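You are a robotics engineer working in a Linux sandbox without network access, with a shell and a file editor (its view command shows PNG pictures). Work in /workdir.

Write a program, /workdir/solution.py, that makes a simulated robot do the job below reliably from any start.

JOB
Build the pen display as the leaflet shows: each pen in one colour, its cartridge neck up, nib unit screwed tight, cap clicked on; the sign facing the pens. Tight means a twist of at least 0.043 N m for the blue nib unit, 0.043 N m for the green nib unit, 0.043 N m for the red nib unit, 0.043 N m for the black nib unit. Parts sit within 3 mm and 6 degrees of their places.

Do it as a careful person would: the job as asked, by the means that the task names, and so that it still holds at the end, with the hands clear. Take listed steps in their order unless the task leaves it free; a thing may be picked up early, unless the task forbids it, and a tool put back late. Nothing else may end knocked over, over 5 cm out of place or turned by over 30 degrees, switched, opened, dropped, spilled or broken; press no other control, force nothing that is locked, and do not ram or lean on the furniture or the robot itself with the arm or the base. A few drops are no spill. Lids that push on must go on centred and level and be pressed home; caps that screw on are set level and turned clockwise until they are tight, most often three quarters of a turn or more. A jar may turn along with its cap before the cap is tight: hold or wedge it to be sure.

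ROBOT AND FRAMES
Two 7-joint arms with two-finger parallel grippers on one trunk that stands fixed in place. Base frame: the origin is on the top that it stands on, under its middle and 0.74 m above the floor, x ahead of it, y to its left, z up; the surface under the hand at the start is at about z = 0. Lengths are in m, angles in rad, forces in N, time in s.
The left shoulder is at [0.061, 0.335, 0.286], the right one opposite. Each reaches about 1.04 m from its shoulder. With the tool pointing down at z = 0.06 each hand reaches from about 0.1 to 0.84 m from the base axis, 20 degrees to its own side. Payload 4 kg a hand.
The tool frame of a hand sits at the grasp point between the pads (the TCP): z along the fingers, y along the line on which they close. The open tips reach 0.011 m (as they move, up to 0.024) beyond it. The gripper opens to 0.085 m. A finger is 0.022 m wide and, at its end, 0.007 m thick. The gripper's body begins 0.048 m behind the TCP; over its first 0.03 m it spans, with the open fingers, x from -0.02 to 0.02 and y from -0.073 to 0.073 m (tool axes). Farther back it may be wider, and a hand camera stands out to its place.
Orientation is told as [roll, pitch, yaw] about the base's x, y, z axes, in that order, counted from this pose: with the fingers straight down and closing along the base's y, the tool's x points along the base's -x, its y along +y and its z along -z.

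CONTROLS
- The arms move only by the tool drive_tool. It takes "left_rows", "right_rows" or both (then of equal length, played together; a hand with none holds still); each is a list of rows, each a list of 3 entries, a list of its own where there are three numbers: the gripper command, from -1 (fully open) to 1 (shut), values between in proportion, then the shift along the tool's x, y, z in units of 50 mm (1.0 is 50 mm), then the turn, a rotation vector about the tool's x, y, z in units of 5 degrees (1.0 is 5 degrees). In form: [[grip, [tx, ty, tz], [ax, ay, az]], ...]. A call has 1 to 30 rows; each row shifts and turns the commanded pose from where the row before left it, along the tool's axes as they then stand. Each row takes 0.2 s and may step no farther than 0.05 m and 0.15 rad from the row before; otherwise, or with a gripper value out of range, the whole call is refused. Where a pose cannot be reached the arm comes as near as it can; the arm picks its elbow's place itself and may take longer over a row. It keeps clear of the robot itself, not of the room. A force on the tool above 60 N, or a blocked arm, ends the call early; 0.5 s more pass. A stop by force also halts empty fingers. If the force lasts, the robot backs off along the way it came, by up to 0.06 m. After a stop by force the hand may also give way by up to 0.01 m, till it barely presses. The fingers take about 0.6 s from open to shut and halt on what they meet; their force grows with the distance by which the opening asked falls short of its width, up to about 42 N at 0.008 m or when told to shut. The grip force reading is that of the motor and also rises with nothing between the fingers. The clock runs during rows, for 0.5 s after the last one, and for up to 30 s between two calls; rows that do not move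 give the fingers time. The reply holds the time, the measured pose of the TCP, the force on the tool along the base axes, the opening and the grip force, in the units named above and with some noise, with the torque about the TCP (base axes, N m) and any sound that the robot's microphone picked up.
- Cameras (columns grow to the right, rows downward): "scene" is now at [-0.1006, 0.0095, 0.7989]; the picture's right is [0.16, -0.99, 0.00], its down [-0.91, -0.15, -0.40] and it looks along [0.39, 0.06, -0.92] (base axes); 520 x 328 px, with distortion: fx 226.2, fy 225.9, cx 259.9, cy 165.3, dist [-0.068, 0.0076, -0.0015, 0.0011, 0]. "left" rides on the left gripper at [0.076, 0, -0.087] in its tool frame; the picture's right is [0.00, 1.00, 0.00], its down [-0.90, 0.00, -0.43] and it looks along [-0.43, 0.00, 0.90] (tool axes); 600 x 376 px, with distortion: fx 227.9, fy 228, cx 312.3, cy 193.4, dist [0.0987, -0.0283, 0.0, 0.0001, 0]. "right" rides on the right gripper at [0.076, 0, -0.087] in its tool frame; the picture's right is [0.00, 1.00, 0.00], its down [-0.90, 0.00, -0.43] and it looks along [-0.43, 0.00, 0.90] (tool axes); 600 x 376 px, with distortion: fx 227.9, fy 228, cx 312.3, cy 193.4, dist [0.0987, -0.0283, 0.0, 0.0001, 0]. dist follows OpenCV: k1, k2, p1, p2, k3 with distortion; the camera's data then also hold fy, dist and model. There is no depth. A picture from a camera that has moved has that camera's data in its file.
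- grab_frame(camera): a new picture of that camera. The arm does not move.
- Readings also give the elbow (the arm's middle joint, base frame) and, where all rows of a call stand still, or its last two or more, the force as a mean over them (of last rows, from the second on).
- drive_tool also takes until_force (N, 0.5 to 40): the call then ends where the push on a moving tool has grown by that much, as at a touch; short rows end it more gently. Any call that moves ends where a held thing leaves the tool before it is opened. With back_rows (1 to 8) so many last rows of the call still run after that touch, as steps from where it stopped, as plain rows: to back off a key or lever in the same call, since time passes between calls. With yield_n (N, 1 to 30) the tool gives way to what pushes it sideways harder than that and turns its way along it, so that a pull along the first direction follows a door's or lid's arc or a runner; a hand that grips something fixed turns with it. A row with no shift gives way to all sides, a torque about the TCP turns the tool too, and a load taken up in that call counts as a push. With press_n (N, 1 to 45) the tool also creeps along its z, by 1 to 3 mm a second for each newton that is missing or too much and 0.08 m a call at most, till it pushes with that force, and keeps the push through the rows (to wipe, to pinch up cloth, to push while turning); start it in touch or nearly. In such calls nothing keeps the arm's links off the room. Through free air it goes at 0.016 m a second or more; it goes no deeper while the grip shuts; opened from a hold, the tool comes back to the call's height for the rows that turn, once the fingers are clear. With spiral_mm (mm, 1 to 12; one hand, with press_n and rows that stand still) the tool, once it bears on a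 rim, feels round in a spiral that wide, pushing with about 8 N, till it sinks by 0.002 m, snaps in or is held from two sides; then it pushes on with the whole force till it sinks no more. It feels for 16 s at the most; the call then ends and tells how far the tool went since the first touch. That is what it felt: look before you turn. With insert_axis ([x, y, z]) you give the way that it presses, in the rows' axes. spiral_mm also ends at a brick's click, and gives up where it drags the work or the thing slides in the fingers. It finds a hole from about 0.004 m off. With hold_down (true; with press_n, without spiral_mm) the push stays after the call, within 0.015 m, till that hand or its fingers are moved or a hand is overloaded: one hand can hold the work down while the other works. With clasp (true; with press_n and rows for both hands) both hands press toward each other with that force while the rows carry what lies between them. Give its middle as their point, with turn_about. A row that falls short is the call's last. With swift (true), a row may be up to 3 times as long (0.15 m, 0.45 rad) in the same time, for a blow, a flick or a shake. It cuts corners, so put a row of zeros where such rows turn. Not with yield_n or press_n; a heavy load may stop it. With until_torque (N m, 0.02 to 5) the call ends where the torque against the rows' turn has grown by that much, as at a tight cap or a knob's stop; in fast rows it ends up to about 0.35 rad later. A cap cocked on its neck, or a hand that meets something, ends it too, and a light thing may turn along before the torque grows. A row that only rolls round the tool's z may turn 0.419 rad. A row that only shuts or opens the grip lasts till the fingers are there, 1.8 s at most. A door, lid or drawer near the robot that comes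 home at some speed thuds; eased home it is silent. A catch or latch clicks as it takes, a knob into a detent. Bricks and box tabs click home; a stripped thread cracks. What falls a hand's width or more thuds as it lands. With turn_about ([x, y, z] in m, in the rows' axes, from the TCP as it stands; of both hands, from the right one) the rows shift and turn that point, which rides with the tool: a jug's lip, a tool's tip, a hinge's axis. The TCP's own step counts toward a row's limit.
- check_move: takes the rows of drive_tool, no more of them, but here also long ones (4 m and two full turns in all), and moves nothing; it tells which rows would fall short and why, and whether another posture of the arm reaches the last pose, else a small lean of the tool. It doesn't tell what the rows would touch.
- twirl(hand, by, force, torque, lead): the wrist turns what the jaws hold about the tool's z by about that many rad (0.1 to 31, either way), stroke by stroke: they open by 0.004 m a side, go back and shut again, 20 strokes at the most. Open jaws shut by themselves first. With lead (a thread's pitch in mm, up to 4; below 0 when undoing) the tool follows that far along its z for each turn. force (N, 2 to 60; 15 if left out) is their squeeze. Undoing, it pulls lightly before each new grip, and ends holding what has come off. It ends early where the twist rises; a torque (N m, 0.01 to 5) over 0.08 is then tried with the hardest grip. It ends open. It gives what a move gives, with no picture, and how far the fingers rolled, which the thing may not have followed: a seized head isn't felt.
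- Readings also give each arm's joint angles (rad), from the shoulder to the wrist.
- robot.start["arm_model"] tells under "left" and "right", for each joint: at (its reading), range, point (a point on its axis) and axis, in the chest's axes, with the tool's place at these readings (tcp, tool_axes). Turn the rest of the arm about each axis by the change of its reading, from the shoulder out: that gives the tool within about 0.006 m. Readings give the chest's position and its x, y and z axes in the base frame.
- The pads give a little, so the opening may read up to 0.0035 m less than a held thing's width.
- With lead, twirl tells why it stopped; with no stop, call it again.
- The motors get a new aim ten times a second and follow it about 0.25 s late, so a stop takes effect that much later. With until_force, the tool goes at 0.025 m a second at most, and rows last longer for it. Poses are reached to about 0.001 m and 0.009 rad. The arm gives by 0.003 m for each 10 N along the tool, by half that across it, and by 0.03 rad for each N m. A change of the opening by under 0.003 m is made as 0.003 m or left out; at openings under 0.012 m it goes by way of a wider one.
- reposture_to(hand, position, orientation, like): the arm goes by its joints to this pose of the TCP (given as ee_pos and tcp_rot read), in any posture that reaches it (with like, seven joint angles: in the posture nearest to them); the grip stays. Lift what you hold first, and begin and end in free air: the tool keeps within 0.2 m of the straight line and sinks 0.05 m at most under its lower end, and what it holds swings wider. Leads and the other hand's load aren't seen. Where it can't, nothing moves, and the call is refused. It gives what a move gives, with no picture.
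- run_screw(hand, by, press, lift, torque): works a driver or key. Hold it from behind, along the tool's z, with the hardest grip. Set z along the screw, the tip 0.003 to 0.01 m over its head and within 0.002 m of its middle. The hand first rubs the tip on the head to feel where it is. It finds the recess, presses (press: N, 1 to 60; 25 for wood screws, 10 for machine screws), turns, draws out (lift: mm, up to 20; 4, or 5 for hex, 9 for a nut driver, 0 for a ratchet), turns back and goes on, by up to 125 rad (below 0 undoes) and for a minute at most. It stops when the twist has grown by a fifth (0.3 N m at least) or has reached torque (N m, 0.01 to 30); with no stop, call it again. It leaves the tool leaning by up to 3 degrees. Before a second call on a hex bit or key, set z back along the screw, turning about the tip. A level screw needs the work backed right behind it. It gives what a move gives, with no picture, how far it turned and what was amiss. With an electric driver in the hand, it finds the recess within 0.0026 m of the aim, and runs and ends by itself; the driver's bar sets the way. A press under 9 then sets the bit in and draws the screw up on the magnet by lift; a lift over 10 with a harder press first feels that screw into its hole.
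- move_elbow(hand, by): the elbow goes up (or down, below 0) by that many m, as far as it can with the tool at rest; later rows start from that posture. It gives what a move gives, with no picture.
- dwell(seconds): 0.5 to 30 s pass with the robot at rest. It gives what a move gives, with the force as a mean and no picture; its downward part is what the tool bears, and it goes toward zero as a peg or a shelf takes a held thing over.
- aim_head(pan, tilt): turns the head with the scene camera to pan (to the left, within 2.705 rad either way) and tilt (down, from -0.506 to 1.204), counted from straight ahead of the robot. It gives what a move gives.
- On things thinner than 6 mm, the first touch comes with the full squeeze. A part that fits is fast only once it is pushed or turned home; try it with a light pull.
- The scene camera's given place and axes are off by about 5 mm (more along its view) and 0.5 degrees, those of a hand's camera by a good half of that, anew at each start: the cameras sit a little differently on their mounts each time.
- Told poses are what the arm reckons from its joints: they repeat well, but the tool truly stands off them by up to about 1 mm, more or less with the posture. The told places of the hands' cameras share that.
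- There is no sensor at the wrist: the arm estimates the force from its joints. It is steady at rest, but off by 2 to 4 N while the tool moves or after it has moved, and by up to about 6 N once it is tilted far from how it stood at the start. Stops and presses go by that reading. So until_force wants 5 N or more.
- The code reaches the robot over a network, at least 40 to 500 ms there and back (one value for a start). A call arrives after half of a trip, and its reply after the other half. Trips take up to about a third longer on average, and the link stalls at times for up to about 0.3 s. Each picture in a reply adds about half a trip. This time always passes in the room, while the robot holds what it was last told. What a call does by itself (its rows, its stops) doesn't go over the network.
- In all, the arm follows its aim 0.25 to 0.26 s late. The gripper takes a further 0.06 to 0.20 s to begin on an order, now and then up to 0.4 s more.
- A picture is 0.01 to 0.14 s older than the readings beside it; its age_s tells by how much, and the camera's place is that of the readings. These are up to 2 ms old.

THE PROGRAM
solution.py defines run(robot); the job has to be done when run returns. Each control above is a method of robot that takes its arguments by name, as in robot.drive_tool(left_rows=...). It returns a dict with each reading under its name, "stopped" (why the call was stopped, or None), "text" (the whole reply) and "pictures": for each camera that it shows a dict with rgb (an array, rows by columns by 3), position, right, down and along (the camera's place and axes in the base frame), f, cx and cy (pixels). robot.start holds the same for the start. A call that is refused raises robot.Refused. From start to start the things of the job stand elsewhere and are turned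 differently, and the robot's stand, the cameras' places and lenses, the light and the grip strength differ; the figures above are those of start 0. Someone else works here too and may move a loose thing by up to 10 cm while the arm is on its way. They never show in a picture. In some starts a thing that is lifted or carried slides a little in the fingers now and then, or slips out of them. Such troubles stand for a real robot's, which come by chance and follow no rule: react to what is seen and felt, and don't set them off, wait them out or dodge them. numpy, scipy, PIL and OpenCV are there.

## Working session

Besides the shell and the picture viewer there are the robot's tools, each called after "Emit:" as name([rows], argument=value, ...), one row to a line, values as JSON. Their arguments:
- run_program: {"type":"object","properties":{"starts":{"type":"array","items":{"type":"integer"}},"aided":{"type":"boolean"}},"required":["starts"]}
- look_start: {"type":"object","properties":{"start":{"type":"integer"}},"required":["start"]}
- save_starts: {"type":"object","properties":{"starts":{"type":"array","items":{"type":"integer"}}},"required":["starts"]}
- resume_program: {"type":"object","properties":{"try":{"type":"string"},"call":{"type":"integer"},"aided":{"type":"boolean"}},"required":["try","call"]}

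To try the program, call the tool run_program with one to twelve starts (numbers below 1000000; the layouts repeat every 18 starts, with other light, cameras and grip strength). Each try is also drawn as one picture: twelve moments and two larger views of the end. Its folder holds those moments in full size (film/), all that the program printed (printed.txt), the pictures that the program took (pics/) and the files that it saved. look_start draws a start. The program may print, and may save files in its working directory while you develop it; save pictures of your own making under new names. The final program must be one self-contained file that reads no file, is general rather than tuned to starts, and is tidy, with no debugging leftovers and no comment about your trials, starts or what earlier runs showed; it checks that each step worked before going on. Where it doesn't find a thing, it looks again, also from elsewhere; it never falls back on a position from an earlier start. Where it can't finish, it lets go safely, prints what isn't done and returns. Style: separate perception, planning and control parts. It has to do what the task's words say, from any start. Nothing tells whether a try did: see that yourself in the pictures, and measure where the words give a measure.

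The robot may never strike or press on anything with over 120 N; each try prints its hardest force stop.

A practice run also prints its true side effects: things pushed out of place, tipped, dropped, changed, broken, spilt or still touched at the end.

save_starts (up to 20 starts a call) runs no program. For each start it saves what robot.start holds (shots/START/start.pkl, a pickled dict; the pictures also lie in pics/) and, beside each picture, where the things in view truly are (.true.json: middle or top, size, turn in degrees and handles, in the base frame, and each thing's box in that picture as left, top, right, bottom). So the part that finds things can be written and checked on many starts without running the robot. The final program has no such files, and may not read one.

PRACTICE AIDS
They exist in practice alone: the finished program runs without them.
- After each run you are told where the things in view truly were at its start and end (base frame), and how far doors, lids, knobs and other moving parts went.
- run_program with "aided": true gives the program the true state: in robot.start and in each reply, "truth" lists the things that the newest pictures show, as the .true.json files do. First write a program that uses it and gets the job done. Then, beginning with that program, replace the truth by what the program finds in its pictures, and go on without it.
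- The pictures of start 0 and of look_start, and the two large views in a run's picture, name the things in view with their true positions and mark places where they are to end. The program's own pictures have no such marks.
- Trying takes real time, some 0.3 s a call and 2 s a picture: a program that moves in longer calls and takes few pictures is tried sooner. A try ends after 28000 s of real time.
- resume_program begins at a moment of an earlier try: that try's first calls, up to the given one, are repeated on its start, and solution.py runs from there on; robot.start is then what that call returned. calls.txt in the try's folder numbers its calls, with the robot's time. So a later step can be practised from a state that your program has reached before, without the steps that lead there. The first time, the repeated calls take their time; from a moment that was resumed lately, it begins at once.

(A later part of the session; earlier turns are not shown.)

```bash
cd /workdir; cat dev/src/22_edges* dev/src/24_parts*
```

```text
def contrast(inner, outer, beyond):
    """For each edge, a mix of red, green and blue that is high on its inner side and blind to shadows outside."""
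    inside = unit(np.reshape([COLOURS[name] for name in inner], (-1, 3)))
    outside = unit(np.reshape([COLOURS.get(name, seen) for name, seen in zip(outer, beyond)], (-1, 3)))
    outside[inner == 'wood'] = unit(COLOURS['grey'])
    lighter = np.isin(inner, ('white', 'grey')) * (outer == '') + 1.0 * (outer == 'black') - 1.0 * (inner == 'black')
    return unit(inside - outside * np.sum(inside * outside, axis=1, keepdims=True) + lighter[:, None] * 0.4)


@dataclass
class Edges:
    """Model points on edges, how far off the picture shows each edge, and how that changes as the point moves."""
    points: np.ndarray
    slopes: np.ndarray
    offsets: np.ndarray
    found: np.ndarray

    def rows(self, pivot):
        return np.c_[self.slopes, np.cross(self.points - pivot, self.slopes)]

    def weights(self, reach):
        weights = self.found / (1 + (self.offsets / max(0.5, reach / 4)) ** 2)
        return weights / (0.4 ** 2 * (1 + weights.sum() / 60))


def measure_edges(view, shape, pose, reach, others):
    """Looks for a shape's edges within so many pixels of where a pose puts them."""
    eye = transform(inverse(pose), view.eye)
    pixel = np.linalg.norm(eye - shape.centre) / view.focal[0]
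    points, across, inner, outer = shape.outline(eye, 0.7 * pixel)
    points, across = transform(pose, points), across @ pose[:3, :3].T
    seen = view.sees(points, others)
    points, across, inner, outer = points[seen], across[seen], inner[seen], outer[seen]
    pixels = view.project(points)
    jacobian = (view.project(points[:, None] + 1e-5 * np.eye(3)) - pixels[:, None]) / 1e-5
    along = np.einsum('nk,nkj->nj', np.cross(across, points - view.eye), jacobian)
    normals = unit(along[:, ::-1] * [1, -1])
    normals *= np.sign(np.einsum('nk,nkj,nj->n', across, jacobian, normals))[:, None]
    steps = np.arange(-reach - 1, reach + 1.01, 0.5)
    profiles = sample(view.image, pixels[:, None] + steps[:, None] * normals[:, None])
    levels = np.einsum('nsc,nc->ns', profiles, contrast(inner, outer, profiles[:, -1]))
    drops, steps = levels[:, :-2] - levels[:, 2:], steps[1:-1]
    peaks = (drops[:, 1:-1] >= drops[:, :-2]) & (drops[:, 1:-1] >= drops[:, 2:])
    merit = np.where(peaks, drops[:, 1:-1], 0) * np.exp(-0.5 * (steps[1:-1] / reach) ** 2)
    best, index = merit.argmax(1) + 1, np.arange(len(points))
    before, peak, after = (drops[index, best + k] for k in (-1, 0, 1))
    offsets = steps[best] + 0.25 * np.clip((after - before) / np.maximum(2 * peak - before - after, 1e-6), -1, 1)
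    return Edges(points, np.einsum('nkj,nj->nk', jacobian, normals), offsets, merit.max(1, initial=0) > 3)


def nudged(pose, pivot, change):
    return shift(pivot + change[:3]) @ turn(change[3:]) @ shift(-pivot) @ pose


def slack(sideways, upward, tilt, yaw):
    """Standard deviations of a pose, from millimetres and degrees."""
    return np.array([sideways * MM, sideways * MM, upward * MM, tilt * DEG, tilt * DEG, yaw * DEG])


ON_TABLE = slack(30, 0.3, 0.05, 20)


def fit(views, shape, pose, sigmas, others=(), reaches=(4, 2.5, 1.5, 1.5), frames=None):
    """Refines a pose on the edges in some views; gives it and the share of the edges that agree.

    With frames, one for each view, the pose is counted in the frame and the shape moves with it.
    """
    frames = frames or [np.eye(4)] * len(views)
    pivot, change, agreeing = transform(pose, shape.centre), np.zeros(6), []
    for reach in reaches:
        normal, pull = np.diag(sigmas ** -2.0), -change / sigmas ** 2
        agreeing = []
        for view, frame in zip(views, frames):
            edges = measure_edges(view, shape, frame @ nudged(pose, pivot, change), reach, others)
            rows = edges.rows(transform(frame, pivot + change[:3])) @ np.kron(np.eye(2), frame[:3, :3])
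            weighted = rows.T * edges.weights(reach)
            normal, pull = normal + weighted @ rows, pull + weighted @ edges.offsets
            agreeing += list(edges.found & (np.abs(edges.offsets) < 1))
        change = change + np.linalg.solve(normal, pull)
    return nudged(pose, pivot, change), sum(agreeing) / max(len(agreeing), 12)


def calibrate(mount, views, stands):
    """Fits the camera's mount and the stand's pose together, given the stand's pose as each view has it."""
    sigmas = np.r_[slack(30, 0.5, 0.05, 20), slack(4, 4, 0.5, 0.5)]
    measured = [measure_edges(view, STAND, stand, 1.5, ()) for view, stand in zip(views, stands)]
    in_camera = [inverse(view.pose) @ stand for view, stand in zip(views, stands)]
    start, first = mount.correction, shift(origin(stands[0]) * [1, 1, 0]) @ turn(Z * yaw_of(stands[0]))
    change = np.zeros(12)
    for _ in range(4):
        normal, pull = np.diag(sigmas ** -2.0), -change / sigmas ** 2
        joint = nudged(first, origin(first), change[:6])
        for view, edges, stand, relative in zip(views, measured, stands, in_camera):
            as_seen = transform(stand @ inverse(relative) @ inverse(view.pose) @ joint @ inverse(stand), edges.points)
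            rows = np.c_[edges.rows(origin(first)), -edges.rows(view.eye) @ np.kron(np.eye(2), view.pose[:3, :3])]
            weighted = rows.T * edges.weights(1.5)
            normal = normal + weighted @ rows
            pull = pull + weighted @ (edges.offsets + np.sum(edges.slopes * (edges.points - as_seen), axis=1))
        change = change + np.linalg.solve(normal, pull)
        mount.correction = start @ nudged(np.eye(4), np.zeros(3), change[6:])
    return nudged(first, origin(first), change[:6])


MAP_STEP = 3 * MM
MAP_X, MAP_Y = np.arange(0, 0.78, MAP_STEP), np.arange(-0.81, 0.66, MAP_STEP)


def map_points(height):
    x, y = np.meshgrid(MAP_X, MAP_Y, indexing='ij')
    return np.stack([x, y, np.full_like(x, height)], axis=-1)


def edge_map(views, height, mix):
    """The mean direction of the steps in brightness or colour on a level plane, as a vector for each map cell."""
    points = map_points(height)
    total, count = np.zeros(points.shape[:2] + (2,), np.float32), np.zeros(points.shape[:2], np.float32)
    for view in views:
        pixels = view.project(points)
        seen = cv2.erode(sample(view.open_mask, pixels), np.ones((3, 3)))
        level = cv2.GaussianBlur(sample(view.image, pixels) @ np.float32(mix), (0, 0), 0.7)
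        slope = np.stack(np.gradient(level), axis=-1)
        total += slope / np.hypot(np.linalg.norm(slope, axis=-1), 7)[..., None] * seen[..., None]
        count += seen
    return cv2.GaussianBlur(total / (count[..., None] + 0.5), (0, 0), 0.8)


def match_marks(views, shape, yaws, count=3):
    """The poses on the table at which a shape's level marks best match the pictures, with scores, the best first."""
    points, along = shape.edges[:2]
    level = (np.abs(along[:, 2]) < 0.01) & (points[:, 2] < 0.1)
    points, inward = points[level], np.cross(Z, along[level])
    heights, layers = np.unique(points[:, 2].round(4), return_inverse=True)
    mix = contrast(shape.materials[:1], shape.materials[-1:], [COLOURS['grey']])[0]
    maps = np.concatenate([edge_map(views, height, mix) for height in heights], axis=-1)
    half = int(np.linalg.norm(points[:, :2], axis=1).max() / MAP_STEP) + 1
    maps = np.pad(maps, ((half, half), (half, half), (0, 0))).transpose(2, 0, 1).copy()
    best, best_yaw = np.full((len(MAP_X), len(MAP_Y)), -np.inf), np.zeros((len(MAP_X), len(MAP_Y)))
    for yaw in yaws:
        cells = np.round(transform(turn(Z * yaw), points) / MAP_STEP).astype(int) + half
        score = np.zeros(best.shape, np.float32)
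        for (i, j, _), layer, direction in zip(cells, layers, transform(turn(Z * yaw), inward) / len(points)):
            for k in (0, 1):
                score = cv2.scaleAdd(maps[2 * layer + k, i:i + len(MAP_X), j:j + len(MAP_Y)], direction[k], score)
        best_yaw[score > best] = yaw
        best = np.maximum(best, score)
    peaks = sorted(map(tuple, np.argwhere(best == ndimage.maximum_filter(best, 25))), key=lambda cell: -best[cell])
    return [(shift([MAP_X[i], MAP_Y[j], 0]) @ turn(Z * best_yaw[i, j]), float(best[i, j])) for i, j in peaks[:count]]


def evidence(views, shape, pose, others=(), least_seen=0.5):
    """How clearly the pictures show a shape's edges at a pose, each with the right colour inside; up to 1."""
    total, weight, whole = 0.0, 0.0, 1e-6
    for view in views:
        eye = transform(inverse(pose), view.eye)
        pixel = np.linalg.norm(eye - shape.centre) / view.focal[0]
        points, across, inner, outer = shape.outline(eye, 0.7 * pixel)
        seen = view.sees(transform(pose, points), others)
        pixels = view.project(transform(pose, [points - 1.2 * pixel * across, points + 1.2 * pixel * across]))
        for material in set(inner):
            for beyond in set(outer[inner == material]):
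                group = (inner == material) & (outer == beyond)
                inside, outside = sample(view.likeness(material), pixels[:, group & seen])
                size = np.sqrt(group.sum())
                total += softened(inside - outside).sum() / size
                weight, whole = weight + len(inside) / size, whole + size
    return float(total / max(weight, least_seen * whole))


def resemblance(views, kind, colour, ends, axes, reach):
    """A quick estimate of the evidence for a part in many placements, given by their lower ends and axes."""
    def step(material, inside, outside):
        inner, outer = sample(view.likeness(material or colour), view.project(np.array([inside, outside])))
        return softened(inner - outer)

    def surface(height, angle, margin=0.0):
        radius = np.maximum(kind.radius(height) + margin, 0)
        return ends + height * axes + radius * (np.cos(angle) * front + np.sin(angle) * side)

    total = 0
    for view in views:
        toward = view.eye - ends - kind.length / 2 * axes
        side = unit(np.cross(axes, toward))
        front = np.cross(side, axes)
        gap = max(reach, 1.1 * np.linalg.norm(toward[0]) / view.focal[0])
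        rising = np.sum(toward * axes, axis=1, keepdims=True) > 0
        score, weight = 0, 0
        for low, high, _, _, material in kind.profile:
            heights = (low + midpoints(high - low, 9) * (high - low))[:, None, None] * MM
            sides = np.array([step(material, surface(heights, angle, -gap), surface(heights, angle, gap))
                              for angle in (-np.pi / 2, np.pi / 2)])
            share = np.sqrt(high - low) * (2 if material and colour == 'black' else 1)
            score, weight = score + share * (sides.mean((0, 1)) + sides.min(0).mean(0)) / 2, weight + share
            if material:
                angles = np.array([-0.9, 0, 0.9])[:, None, None]
                inside = surface((low + high) / 2 * MM, angles)
                for height in (low * MM - gap, high * MM + gap):
                    if 0 < height < kind.length:
                        steps = step(material, inside, surface(height, angles))
                        score, weight = score + 2.5 * (steps.mean(0) + steps.min(0)), weight + 5
        for height, sign, material in ((0, -1, kind.profile[0][4]), (kind.length - 1e-5, 1, kind.profile[-1][4])):
            rim = np.array([surface(height, angle + np.pi * (rising == (sign > 0))) for angle in (-0.7, 0, 0.7)])
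            outward = sign * gap * unit(np.cross(toward, side))
            score, weight = score + 3 * step(material, rim - outward, rim + outward).mean(0), weight + 3
        total = total + score / weight
    return total / len(views)


def colour_spots(views, colour, others, count=8):
    """The places low over the table where the pictures agree on a small patch of a colour, the clearest first."""
    heights = np.array([7, 14, 21, 30, 42, 56]) * MM
    maps = []
    for height in heights:
        total, weight = 0, 0.4
        for view in views:
            pixels = view.project(map_points(height))
            seen, level = sample(view.open_mask, pixels), sample(view.likeness(colour), pixels)
            level = cv2.GaussianBlur(np.where(seen > 0.99, np.maximum(level, 0.15 * level), 2), (0, 0), 0.8)
            patches = cv2.morphologyEx(level, cv2.MORPH_TOPHAT, np.ones((15, 15)))
            total, weight = total + seen * np.minimum(patches, 0.6), weight + seen
        maps.append(cv2.GaussianBlur(total / weight, (0, 0), 1.5))
    maps = np.array(maps)
    cells = np.argwhere((maps == ndimage.maximum_filter(maps, (11, 9, 9))) & (maps > 0.04))
    spots = np.c_[MAP_X[cells[:, 1]], MAP_Y[cells[:, 2]], heights[cells[:, 0]]][np.argsort(-maps[tuple(cells.T)])]
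    for thing in others:
        spots = spots[thing.clearance(spots) > (-6 * MM if thing.shape is BOARD else 4 * MM if thing.kind else 1 * MM)]
    return spots[:count]


def views_of_spot(views, spot, others, count=5):
    """The nearest views that show a place and its surroundings."""
    around = spot + np.array([0 * X, X, -X, Y, -Y]) * 0.02
    clear = [view for view in views if view.sees(around).all() and view.sees(spot[None], others, 0)[0]]
    return sorted(clear, key=lambda view: np.linalg.norm(view.eye - spot))[:count]


def directions(tilts, yaws):
    return np.stack(np.broadcast_arrays(np.sin(tilts) * np.cos(yaws), np.sin(tilts) * np.sin(yaws), np.cos(tilts)), -1)


class Ground:
    """The heights of the table and of the furniture on it around a spot."""

    def __init__(self, spot, things):
        self.corner = spot[:2] - 0.08
        cells = np.stack(np.meshgrid(np.arange(80), np.arange(80)), -1).reshape(-1, 2)
        points, eye = np.c_[self.corner + cells * 2 * MM, np.zeros(len(cells))], spot * [1, 1, 0] + 10 * Z
        shares = [thing.shape.cast(*(transform(inverse(thing.pose), p) for p in (eye, points)))[1]
                  for thing in things if thing.shape in (STAND, RACK, BOARD)]
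        self.heights = np.float32(10 * (1 - np.min(shares + [np.ones(len(cells))], axis=0))).reshape(80, 80)

    def lowest(self, kind, places, tilts, yaws):
        """The height of a part's middle where it is let down, at each of these places and in these directions."""
        along, down = directions(tilts, yaws), directions(tilts + np.pi / 2, yaws)
        heights = np.unique(np.r_[np.linspace(0, kind.length, 6), [section[1] * MM for section in kind.profile]] - 1e-5)
        rims = np.array([(height - kind.length / 2) * along + kind.radius(height) * down for height in heights])
        return (sample(self.heights, (places + rims[..., :2] - self.corner) / (2 * MM)) - rims[..., 2]).max(0)

    def resting(self, kind, places, yaws):
        """The tilt at which a part comes to lie at each place, and the height of its middle."""
        tilts = np.arange(63, 127, 4.5) * DEG
        heights = self.lowest(kind, places, tilts[:, None], yaws)
        return tilts[heights.argmin(0)], heights.min(0)


def guesses(kind, spot, ground, random):
    """Placements to begin a search with, lying, upright and leaning: rows of x, y, yaw, tilt and lift."""
    yaws, along, across = np.mgrid[0:2 * np.pi:10 * DEG, -0.4:0.41:0.07, -3:4].reshape(3, -1)
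    places = spot[:2] + (along * kind.length * np.array([np.cos(yaws), np.sin(yaws)])
                         + across * 3.3 * MM * np.array([-np.sin(yaws), np.cos(yaws)])).T
    lying = np.c_[places, yaws, ground.resting(kind, places, yaws)[0], 0 * yaws]
    upright = np.mgrid[-7:8, -7:8, 0:3, :1, :1].reshape(5, -1).T * [2.5 * MM, 2.5 * MM, 120 * DEG, 0, 0]
    upright[:, :2] += spot[:2]
    leaning = random.permutation(lying)[:400] + random.normal(0, [0, 0, 0, 30 * DEG, 6 * MM], (400, 5))
    return np.vstack([lying, upright, leaning])


def placements(views, kind, colour, spot, ground):
    """A few different poses of a part near a spot, with their scores, from a random search that favours rest."""
    random = np.random.default_rng(0)
    tries = guesses(kind, spot, ground, random)
    for spread, reach, families in ((2, 3.5, 24), (1.6, 2.7, 16), (1.2, 2, 10), (0.8, 1.6, 6), (0.5, 1.3, 4), (0, 1.2, 4)):
        places, yaws, tilts, lifts = tries[:, :2], tries[:, 2], tries[:, 3], np.abs(tries[:, 4])
        axes, heights = directions(tilts, yaws), ground.lowest(kind, places, tilts, yaws) + lifts
        ends = np.c_[places, heights] - kind.length / 2 * axes
        unrest = np.minimum(np.abs(heights - ground.resting(kind, places, yaws)[1]), lifts + 0.03 * np.abs(tilts))
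        scores = resemblance(views, kind, colour, ends, axes, reach * MM) - 0.15 * np.tanh(unrest / (8 * MM))
        left, best = np.argsort(-scores), []
        while len(left) and len(best) < families:
            best.append(left[0])
            apart = [np.linalg.norm(end[left] - end[left[0]], axis=1) for end in (ends, ends + kind.length * axes)]
            left = left[np.maximum(*apart) > 6 * MM]
        best = list(dict.fromkeys(best + [np.argmax(scores - np.abs(tilts))]))
        if scores[best[0]] < 0.1:
            break
        children = np.repeat(tries[best], 400 // len(best), axis=0)
        noise = random.normal(0, spread, children.shape) * [MM, MM, 3 * DEG, 1.5 * DEG, 0.4 * MM]
        tries = np.vstack([tries[best], children + noise])
    return [(pose_along(ends[i], axes[i], heading(yaws[i] + np.pi / 2)), float(scores[i])) for i in best]


LYING, STANDING = slack(2, 1, 4, 6), slack(2, 0.7, 0.3, 4)
FAINT, CLEAR = 0.25, 0.5


def colour_lead(views, part, pose, others):
    """By how much the middle of a pen part looks more like its own colour than like that of any other pen."""
    heights = [low + share * (high - low) for low, high, *_, material in part.kind.profile if not material
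               for share in midpoints(high - low, 3)]
    points = transform(pose, np.outer(heights, Z) * MM)
    seen = np.vstack([sample(view.image, view.project(points[view.sees(points, others, 0)])) for view in views])
    if not len(seen):
        return 0.0
    leads = {colour: 0.06 if colour == 'black' else np.percentile(likeness(seen, colour), 65) for colour in PENS}
    return leads.pop(part.colour) - max(leads.values())


def weighed(views, part, pose, sigmas, others, reaches=(2, 1.5)):
    """A pose of a part fitted to the pictures, and a score up to 1 for how clearly it is seen there."""
    pose = fit(views, part.shape, pose, sigmas, others, reaches)[0]
    lead = colour_lead(views, part, pose, others) if part.colour in PENS else 0
    doubt = lead * (2 if part.kind in (BARREL, CARTRIDGE) else 5)
    return pose, float(evidence(views, part.shape, pose, others) * np.clip(1 + doubt, 0.4, 1))


def match_part(views, part, spot, others):
    """The best pose for a loose part near a spot, and its score."""
    options = placements(views, part.kind, part.colour, spot, Ground(spot, others))
    matches = [(options[0][0], 0.0)]
    for pose, rough in options:
        upright = axis(pose)[2] > np.cos(12 * DEG)
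        if rough > max(0.1, options[0][1] - (0.3 if upright else 0.15)):
            start = shift(origin(pose) + (axis(pose) - Z) * part.kind.length / 2) if upright else pose
            pose, score = weighed(views, part, start, STANDING if upright else LYING, others)
            matches.append((pose, score if upright else min(score + 0.1, 0.7 * score + 0.3 * rough)))
    return max(matches, key=lambda match: match[1])


def overlap(part, pose, other, other_pose):
    """Whether two parts at these poses would run through each other."""
    core = transform(pose, np.outer(np.linspace(0.1, 0.9, 9), part.kind.length * Z))
    return other.shape.clearance(transform(inverse(other_pose), core)).min() < 1 * MM


def share_out(options):
    """The best choice among the matches of several parts in which no two of them overlap."""
    lists = [[(None, FAINT, None)] + sorted(matches, key=lambda match: -match[1])[:4] for matches in options.values()]
    for choice in sorted(itertools.product(*lists), key=lambda choice: -sum(match[1] for match in choice)):
        found = {part: match for part, match in zip(options, choice) if match[0] is not None}
        if not any(overlap(a, found[a][0], b, found[b][0]) for a, b in itertools.combinations(found, 2)):
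            return found
    return {}
```

```bash
cd /workdir; cat dev/src/28_scene* dev/src/40_kin* dev/src/42_routes*
```

```text
FACING_ROBOT = np.arange(-130, -49, 2) * DEG
LEAST_MATCH = {STAND: 0.36, LEAFLET: 0.45, RACK: 0.45, BOARD: 0.4, TRAY: 0.12}
ANY_HEIGHT = slack(8, 4, 0.3, 3)


def footprint(shape, pose):
    corners = rectangle(shape.low[0], shape.high[0], shape.low[1], shape.high[1], 0)
    return np.float32(transform(pose, corners)[:, :2] / MM)


class Scene:
    """What is known of the things on the table. A part that the stand carries is in its place in the display."""

    def __init__(self):
        self.stand, self.leaflet, self.rack, self.board, self.tray = self.furniture = [
            Thing('stand', STAND), Thing('leaflet', LEAFLET), Thing('rack', RACK), Thing('peg board', BOARD),
            Thing('tray', TRAY)]
        self.parts = [Thing(f'{colour} {kind.name}', kind.shape(colour), kind=kind, colour=colour)
                      for kind in LEAFLET_STEPS for colour in kind.colours]
        self.things = self.furniture + self.parts + [Thing('mast', MAST, np.eye(4))]

    def known(self, *besides):
        return [thing for thing in self.things if thing.place is not None and thing not in besides]

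    def loose(self):
        """The parts that are known to lie or stand about."""
        return [part for part in self.parts if part.place is not None and part.carrier is None]

    def part(self, kind, colour):
        return next(part for part in self.parts if part.kind is kind and part.colour == colour)

    def seat(self, part):
        """Where a part belongs. A pen is built up on its barrel, as that stands in its hole."""
        if part.kind in (CARTRIDGE, NIB, CAP):
            return self.part(BARREL, part.colour).pose @ shift(Z * (part.kind.seat - STAND_FLOOR))
        if part.kind is SIGN:
            return self.stand.pose @ shift(SIGN_SLOT + STAND_FLOOR * Z) @ turn(-90 * DEG * Z)
        return self.stand.pose @ shift({**PEN_HOLES, **INK_WELLS}[part.colour] + STAND_FLOOR * Z)

    def find_furniture(self, thing, views):
        """Looks for a piece of furniture anywhere in the views, or near where it was."""
        yaws = np.arange(0, 360, 3) * DEG if thing is self.stand else FACING_ROBOT
        taken = [footprint(other.shape, other.pose) for other in self.known(thing) if other in self.furniture]
        for pose, score in match_marks(views, thing.shape, yaws, 12):
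            shared = sum(cv2.intersectConvexConvex(footprint(thing.shape, pose), other)[0] for other in taken)
            near = thing.place is None or distance(pose, thing.pose) < 0.16
            if score > LEAST_MATCH[thing.shape] and shared * MM ** 2 < 0.002 and near:
                thing.put(fit(views, thing.shape, pose, ON_TABLE, self.known(thing))[0])
                return True
        return False

    def follow(self, thing, views):
        """Corrects the pose of a piece of furniture by new views; False if they don't show it."""
        others, sigmas = self.known(thing), ANY_HEIGHT if thing is self.stand else ON_TABLE
        level = shift(origin(thing.pose) * [1, 1, 0]) @ turn(Z * yaw_of(thing.pose))
        pose, agreeing = fit(views, thing.shape, level, sigmas, others, (5, 3, 2, 1.5, 1.5))
        if agreeing < 0.5 and self.find_furniture(thing, views):
            pose, agreeing = fit(views, thing.shape, thing.pose, sigmas, others)
        note('follow', thing.name, agreeing, (origin(pose) - origin(level)) / MM)  # DEV
        if agreeing >= 0.5:
            thing.put(pose)
        return agreeing >= 0.5

    def follow_barrel(self, colour, view):
        """Corrects how a barrel stands in its hole."""
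        barrel = self.part(BARREL, colour)
        pose, agreeing = fit([view], barrel.shape, barrel.pose, slack(0.5, 0.2, 0.4, 1), self.known(barrel), (2, 1.5, 1.5))
        note('barrel', agreeing, (transform(pose, 0.086 * Z) - transform(barrel.pose, 0.086 * Z)) / MM)  # DEV
        if agreeing > 0.5:
            barrel.put(pose, self.stand)

    def calibrate(self, mount, views):
        """Calibrates a camera on the stand; False, with nothing changed, unless the views then agree on its pose."""
        before, pose, others = mount.correction, self.stand.pose, self.known(self.stand)
        for reaches in ((10, 8, 6, 4, 2.5, 1.5, 1.5), (4, 2.5, 1.5, 1.5), (2, 1.5)):
            showing = [view for view in views if view.sees(transform(pose, STAND.edges[0])).mean() > 0.55]
            fits = {view: fit([view], STAND, pose, slack(8, 6, 0.4, 3), others, reaches) for view in showing}
            stands = {view: stand for view, (stand, agreeing) in fits.items() if agreeing > 0.55}
            if len(stands) < 3:
                break
            pose = calibrate(mount, list(stands), list(stands.values()))
        spread = max((distance(stand, pose) for stand in stands.values()), default=0)
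        note('calibrate', len(stands), len(showing), spread / MM, origin(mount.correction) / MM)  # DEV
        if len(stands) < 3 or spread > 2 * MM:
            mount.correction = before
            return False
        mount.calibrated = True
        self.stand.put(pose)
        return True

    def usual_places(self, part):
        """The poses in which such a part is kept, each with what carries it there."""
        if part.kind is SIGN:
            places = [shift(RACK_SLOT + RACK_FLOOR * Z) @ turn(side * 90 * DEG * Z) for side in (-1, 1)]
        elif part.kind in (BARREL, CARTRIDGE):
            places = [shift(hole + RACK_FLOOR * Z) for hole in ROWS[part.kind is CARTRIDGE]]
        else:
            places = [shift(peg + BOARD_TOP * Z) for row in ROWS for peg in row] if part.kind is CAP else []
            return [(self.board.pose @ place, None) for place in places if self.board.place is not None]
        return [(self.rack.pose @ place, self.rack) for place in places if self.rack.place is not None]

    def find(self, parts, views, anywhere=True):
        """Looks for parts where they are kept and, if asked, all over the table. Black comes last: shadows mimic it."""
        for part in parts:
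            part.put(None)
        for colour in (*INKS, *SIGN.colours, *PENS):
            options, others = {part: [] for part in parts if part.colour == colour}, self.known()
            for part, matches in options.items():
                for pose, carrier in self.usual_places(part):
                    near = views_of_spot(views, transform(pose, part.kind.length * Z), others)
                    if len(near) > 1 and not any(overlap(part, pose, other, other.pose) for other in others if other.kind):
                        matches.append((*weighed(near, part, pose, STANDING, others, (3, 2, 1.5)), carrier))
            found = share_out(options)
            for spot in self.spots(views, colour) if anywhere and options and SIGN.colours != (colour,) else ():
                if len(found) == len(options) and min(match[1] for match in found.values()) > CLEAR:
                    break
                near = views_of_spot(views, spot, others)
                for part, matches in options.items() if len(near) > 1 else ():
                    matches.append((*match_part(near, part, spot, others), None))
                found = share_out(options)
            for part, (pose, score, carrier) in found.items():
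                note('found', part.name, score, part_error(part, pose))  # DEV
                part.put(pose, carrier)

    def spots(self, views, colour):
        if colour != 'black':
            return colour_spots(views, colour, self.known(), 8)
        black, gold = (colour_spots(views, name, self.known(), 16) for name in ('black', 'gold'))
        return np.vstack([black[:6], gold[:6], black[6:]])

    def confirm(self, part, views):
        """Corrects the pose of a part by near views; forgets it and gives False if the last one doesn't show it."""
        others = self.known(part)
        if part.carrier or part.kind.flats and axis(part.pose)[2] > 0.9:
            pose, score = weighed(views, part, part.pose, STANDING, others, (4, 2.5, 1.5))
        else:
            pose, score = match_part(views, part, part.centre, others)
        there = score > FAINT and evidence(views[-1:], part.shape, pose, others, 0.3) > 0.15
        note('confirm', part.name, score, there, part_error(part, pose))  # DEV
        part.put(pose if there else None, part.carrier if there else None)
        return there

    def review(self, centre, views, besides, radius=0.09):
        """Brings up to date what lies around a place that the views show."""
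        for thing in (self.stand, self.rack, self.board):
            if thing.place is not None and thing.clearance(centre[None])[0] < radius / 2:
                self.follow(thing, views)
        moved = []
        for part in self.loose():
            others = self.known(part)
            if part is not besides and np.linalg.norm(part.centre - centre) < radius and all(
                    view.sees(part.centre[None], others)[0] for view in views):
                if weighed(views, part, part.pose, LYING, others)[1] < 0.2:
                    moved.append(part)
        self.find(moved, views)

    def seated(self, part, views):
        """The pose in which the views show a part at its seat or standing higher in it; None if they don't."""
        others, seat = self.known(part), self.seat(part)
        raised = np.arange(0, part.kind.entry - part.kind.seat + 1 * MM, 4 * MM) if len(views) > 1 else [0]
        matches = [(pose := fit(views, part.shape, seat @ shift(Z * height), slack(0.5, 3, 1, 1), others)[0],
                    evidence(views, part.shape, pose, others, 0.25) - 0.03 * (height > 0)) for height in raised]
        pose, score = max(matches, key=lambda match: match[1])
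        note('seated', part.name, score, origin(inverse(seat) @ pose) / MM, angle_between(axis(pose), Z) / DEG)  # DEV
        return pose if score > FAINT else None


IN_FINGERS = np.array([3 * MM, 0.5 * MM, 3 * MM, 0.4 * DEG, 8 * DEG, 0.5 * DEG])
ACROSS_FINGERS = np.array([0.5 * MM, 2 * MM, 2 * MM, 1 * DEG, 0.5 * DEG, 0.5 * DEG])


def centred(place):
    """A place in the fingers as their grip makes it: midway between them."""
    return pose_along(origin(place) * [1, 0, 1], axis(place) * [1, 0, 1], place[:3, 0])


def fit_held(views, tools, part, sigmas):
    """A part's place in the fingers, from views and the tool's pose in each, and its score; slides are looked for."""
    random, best = np.random.default_rng(0), (part.place, -1.0)
    starts = [part.place @ shift(Z * slide * MM) for slide in (0, -5, 5, -10, 10)]
    starts += [nudged(part.place, np.zeros(3), random.normal(0, 2 * sigmas)) for _ in range(40)]
    for attempt, start in enumerate(starts):
        if attempt >= 5 and best[1] > 0.4:
            break
        place = fit(views, part.shape, start, sigmas, reaches=(6, 4, 2.5, 1.5, 1.5), frames=tools)[0]
        score = np.mean([evidence([view], part.shape, tool @ place, least_seen=0.15) for view, tool in zip(views, tools)])
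        best = max(best, (place, float(score) - 0.02 * (attempt > 0)), key=lambda match: match[1])
    return best


def has_slid(part, view):
    """Whether a hand's own camera shows the lower end of what it holds elsewhere than it is thought to be."""
    tool = part.carrier.pose
    place, score = fit_held([view], [tool], part, IN_FINGERS * [1, 1, 0.2, 1, 1, 1])
    rim = np.array([part.shape.high[0] * X, part.shape.high[1] * Y, -part.shape.high[0] * X, -part.shape.high[1] * Y])
    moved = (view.project(transform(tool @ place, rim)) - view.project(transform(part.pose, rim))).mean(0)
    note('own view', score, moved, place_change(part.place, place))  # DEV
    return score < FAINT or np.linalg.norm(moved) > 2


# ======================================================================================================
# Planning
# ======================================================================================================

class Arm:
    """The kinematics of one arm."""

    def __init__(self, model, chest):
        self.rest = np.array(model['at'])
        self.low, self.high = np.array(model['range']).T
        self.points = np.array(model['point']) + chest
        self.axes = unit(model['axis'])
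        self.skews = np.array([skew(direction) for direction in self.axes])
        tool_x, _, tool_z = model['tool_axes']
        self.tool = pose_along(np.array(model['tcp']) + chest, tool_z, tool_x)
        self.shoulder = self.points[1]
        self.upper, self.fore = np.linalg.norm(self.points[[3, 5]] - self.points[[1, 3]], axis=1)
        self.hand = np.linalg.norm(origin(self.tool) - self.points[5])
        self.nearest = np.sqrt(self.upper ** 2 + self.fore ** 2 + 2 * self.upper * self.fore * np.cos(self.high[3]))

    def forward(self, joints):
        """The tool's pose, and a point and the direction of each joint's axis."""
        angles = (joints - self.rest)[:, None, None]
        turns = np.eye(3) + np.sin(angles) * self.skews + (1 - np.cos(angles)) * self.skews @ self.skews
        steps = np.tile(np.eye(4), (7, 1, 1))
        steps[:, :3, :3] = turns
        steps[:, :3, 3] = self.points - np.einsum('nij,nj->ni', turns, self.points)
        frames = np.array(list(itertools.accumulate(steps, np.matmul)))
        points = np.einsum('nij,nj->ni', frames[:, :3, :3], self.points) + frames[:, :3, 3]
        return frames[-1] @ self.tool, points, np.einsum('nij,nj->ni', frames[:, :3, :3], self.axes)

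    def track(self, joints, goal):
        """The joints after a small move to the goal, made with the least joint motion; None if it falls short."""
        free = np.ones(7)
        for _ in range(8):
            tool, points, axes = self.forward(joints)
            error = np.r_[origin(goal) - origin(tool), np.cross(tool[:3, :3].T, goal[:3, :3].T).sum(0) / 2]
            if np.abs(error).max() < 0.5 * MM:
                return joints
            jacobian = np.vstack([np.cross(axes, origin(tool) - points).T, axes.T]) * free
            wanted = joints + jacobian.T @ np.linalg.solve(jacobian @ jacobian.T + 1e-6 * np.eye(6), error)
            joints = np.clip(wanted, self.low + 0.02, self.high - 0.02)
            free = free * (joints == wanted)
        return None

    def follow(self, joints, poses):
        """The joints at each pose of a path; None if the arm can't follow it."""
        postures = []
        for pose in poses:
            ahead = self.track(joints, pose)
            if ahead is None or np.abs(ahead - joints).max() > 0.6:
                return None
            postures.append(joints := ahead)
        return postures

    def highest_elbow(self, wrist):
        reach = np.linalg.norm(wrist - self.shoulder)
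        toward = (wrist - self.shoulder) / reach
        along = np.clip((self.upper ** 2 - self.fore ** 2 + reach ** 2) / (2 * reach), -self.upper, self.upper)
        return self.shoulder + along * toward + np.sqrt(self.upper ** 2 - along ** 2) * unit(Z - toward[2] * toward)

    def lean(self, joints):
        """The angle by which the elbow stands off its highest place."""
        _, points, _ = self.forward(joints)
        toward = points[5] - self.shoulder
        return angle_between(np.cross(toward, points[3] - self.shoulder), np.cross(toward, Z))

    def ease(self, tool):
        """How far a pose lies within the arm's reach with its elbow up, in metres; negative outside."""
        wrist = origin(tool) - self.hand * axis(tool)
        span = wrist - self.shoulder
        reach = np.linalg.norm(span)
        bend = angle_between(wrist - self.highest_elbow(wrist), axis(tool))
        return min(reach - self.nearest - 0.015, self.upper + self.fore - 0.015 - reach,
                   np.linalg.norm(span[:2]) - 0.14, (self.high[5] - 0.12 - bend) * 0.2)


def interpolate(start, goal, step=0.045, turn_step=0.14, winding=0):
    """Poses along a straight line; the tool's z swings the short way, and a winding adds a full roll about it."""
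    tilt = swing(axis(start), axis(goal))
    roll = yaw_of(inverse(turn(tilt) @ start) @ goal) + 2 * np.pi * winding
    count = int(max(1, np.ceil(distance(start, goal) / step), np.ceil(np.hypot(np.linalg.norm(tilt), roll) / turn_step)))
    poses = []
    for part in np.arange(1, count + 1) / count:
        pose = turn(tilt * part) @ start @ turn(Z * roll * part)
        pose[:3, 3] = origin(start) + part * (origin(goal) - origin(start))
        poses.append(pose)
    return poses


def looking(eye, target, top):
    """The tool's pose that aims its camera from the eye at the target, the picture's top toward a direction."""
    along = np.asarray(target, float) - eye
    return pose_along(eye, along, np.cross(along, top)) @ inverse(CAMERA_IN_TOOL)


MARGIN = 12 * MM
TRAVEL_FLOOR = 80 * MM


@functools.cache
def tool_points(gap_mm, fine):
    """Points all over the gripper and the wrist, in the tool's frame; if fine, they lie densely on the fingers."""
    fingers = gripper(gap_mm).hull(3 * MM) if fine else np.zeros((0, 3))
    return np.vstack([fingers[fingers[:, 2] > -10 * MM], gripper(gap_mm).hull(14 * MM), WRIST.hull(25 * MM)])


def swept(poses, points):
    return np.vstack([transform(pose, points) for pose in poses])


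def clearances(points, things, reach):
    """The distance of each point from the nearest thing, but no more than the reach."""
    low, high, room = points.min(0), points.max(0), np.full(len(points), reach)
    for thing in things:
        centre = thing.centre
        if np.linalg.norm(centre - np.clip(centre, low, high)) < thing.shape.radius + reach:
            local = transform(inverse(thing.pose), points)
            near = np.all((local > thing.shape.low - reach) & (local < thing.shape.high + reach), axis=1)
            room[near] = np.minimum(room[near], thing.shape.clearance(local[near]))
    return room


def clearance(points, things, reach):
    return clearances(points, things, reach).min()


def arm_things(hand):
    """A hand's gripper and arm as obstacles."""
    shoulder, elbow, wrist = hand.arm.forward(hand.joints)[1][[1, 3, 5]]
    return [Thing('gripper', gripper(round(hand.gap / MM)), hand.pose), Thing('wrist', WRIST, hand.pose),
            *(Thing('limb', LIMB, pose_along(a, b - a, X + Y)) for a, b in ((shoulder, elbow), (elbow, wrist)))]


def ways(start, goal, home):
    """Paths between two poses, the shortest first: straight, over the top, or by the arm's home, each way round."""
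    paths = []
    for winding in (0, 1, -1):
        paths.append(interpolate(start, goal, winding=winding))
        for height in (0.15, 0.2, 0.26, 0.33):
            top, over = (shift(Z * max(0, height - origin(pose)[2])) @ pose for pose in (start, goal))
            if distance(start, top) + distance(goal, over) > 0.015:
                paths.append(joined(start, top) + interpolate(top, over, winding=winding) + joined(over, goal))
        for there in (0, 1, -1):
            paths.append(joined(start, top) + interpolate(top, home, winding=there)
                         + interpolate(home, over, winding=winding) + joined(over, goal))
    return sorted(paths, key=len)


def joined(start, goal):
    return interpolate(start, goal, 0.04) if distance(start, goal) > 1 * MM else []


def plan_route(hand, goal, then, things):
    """The cost and the poses of a free way to a goal from which the arm can go on through some more poses."""
    start, rival = hand.pose, arm_things(hand.other)
    body = tool_points(round(hand.gap / MM), False)
    if hand.held:
        body = np.vstack([body, transform(hand.held.place, hand.held.shape.hull(14 * MM))])
    if clearance(transform(goal, body), things + rival, MARGIN) < MARGIN:
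        return None
    onward = [pose for a, b in zip([goal, *then], then) for pose in interpolate(a, b)]
    best = None
    for path in ways(start, goal, hand.home):
        if best and len(path) > best[0]:
            break
        dense = [pose for a, b in zip([start] + path, path) for pose in interpolate(a, b, 0.024, 0.1)]
        rising = [np.abs(pose - start)[:2].max() < 1e-6 and pose[2, 3] > start[2, 3] for pose in dense]
        dense = dense[rising.index(False) if False in rising else -1:]
        midway = [pose for pose in dense if min(np.hypot(*(pose - end)[:2, 3]) for end in (start, goal)) > 0.04]
        if midway and swept(midway, body)[:, 2].min() < TRAVEL_FLOOR:
            continue
        postures = hand.arm.follow(hand.joints, path + onward)
        if postures is None or clearance(swept(dense, body), things + rival, MARGIN) < MARGIN * 0.8:
            continue
        limbs = np.vstack([np.linspace(*hand.arm.forward(joints)[1][[3, 5]], 6) for joints in postures[::3]])
        if clearance(limbs, things + rival, 0.06) == 0.06:
            strain = np.abs(postures[len(path) - 1][[0, 2, 4]]).max()
            cost = len(path) + 20 * max(hand.arm.lean(postures[-1]) - 0.3, 0) + 25 * max(strain - 1.3, 0)
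            best = min(best or (cost, path), (cost, path), key=lambda route: route[0])
    return best


def awkwardness(hand, tool):
    """A rough cost of going to a pose; infinite where the arm can't take it with its elbow up."""
    outward = origin(tool) - hand.arm.hand * axis(tool) - hand.arm.shoulder
    roll = angle_between(outward * [1, 1, 0], tool[:3, 0] * [1, 1, 0])
    if hand.arm.ease(tool) < 0 or roll > 165 * DEG:
        return np.inf
    return (0.4 * np.linalg.norm(rotation_of(inverse(hand.pose) @ tool)) + 1.5 * max(roll - 120 * DEG, 0)
            + 20 * max(0.04 - hand.arm.ease(tool), 0))


def outlooks(hand, target, things, height, seen_from=()):
    """Poses from which a hand's camera sees a place from above, from another side than before; the best first."""
    options = []
    for side, lean, more in itertools.product(np.arange(0, 360, 30) * DEG, (0.07, 0.02), (0, 0.05, 0.1)):
        eye = target + lean * heading(side) + (height + more) * Z
        tool = looking(eye, target, heading(side))
        hidden = any(thing.hides(eye, target[None] + 0.01 * Z, 0)[0] for thing in things
                     if thing.clearance(target[None])[0] > 5 * MM)
        alike = max((0.1 - np.linalg.norm((eye - other)[:2]) for other in seen_from), default=0)
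        options.append((awkwardness(hand, tool) + 20 * more + 10 * (0.07 - lean) + 3 * hidden + 50 * max(alike, 0), tool))
    return [tool for cost, tool in sorted(options, key=lambda option: option[0]) if cost < np.inf]
```

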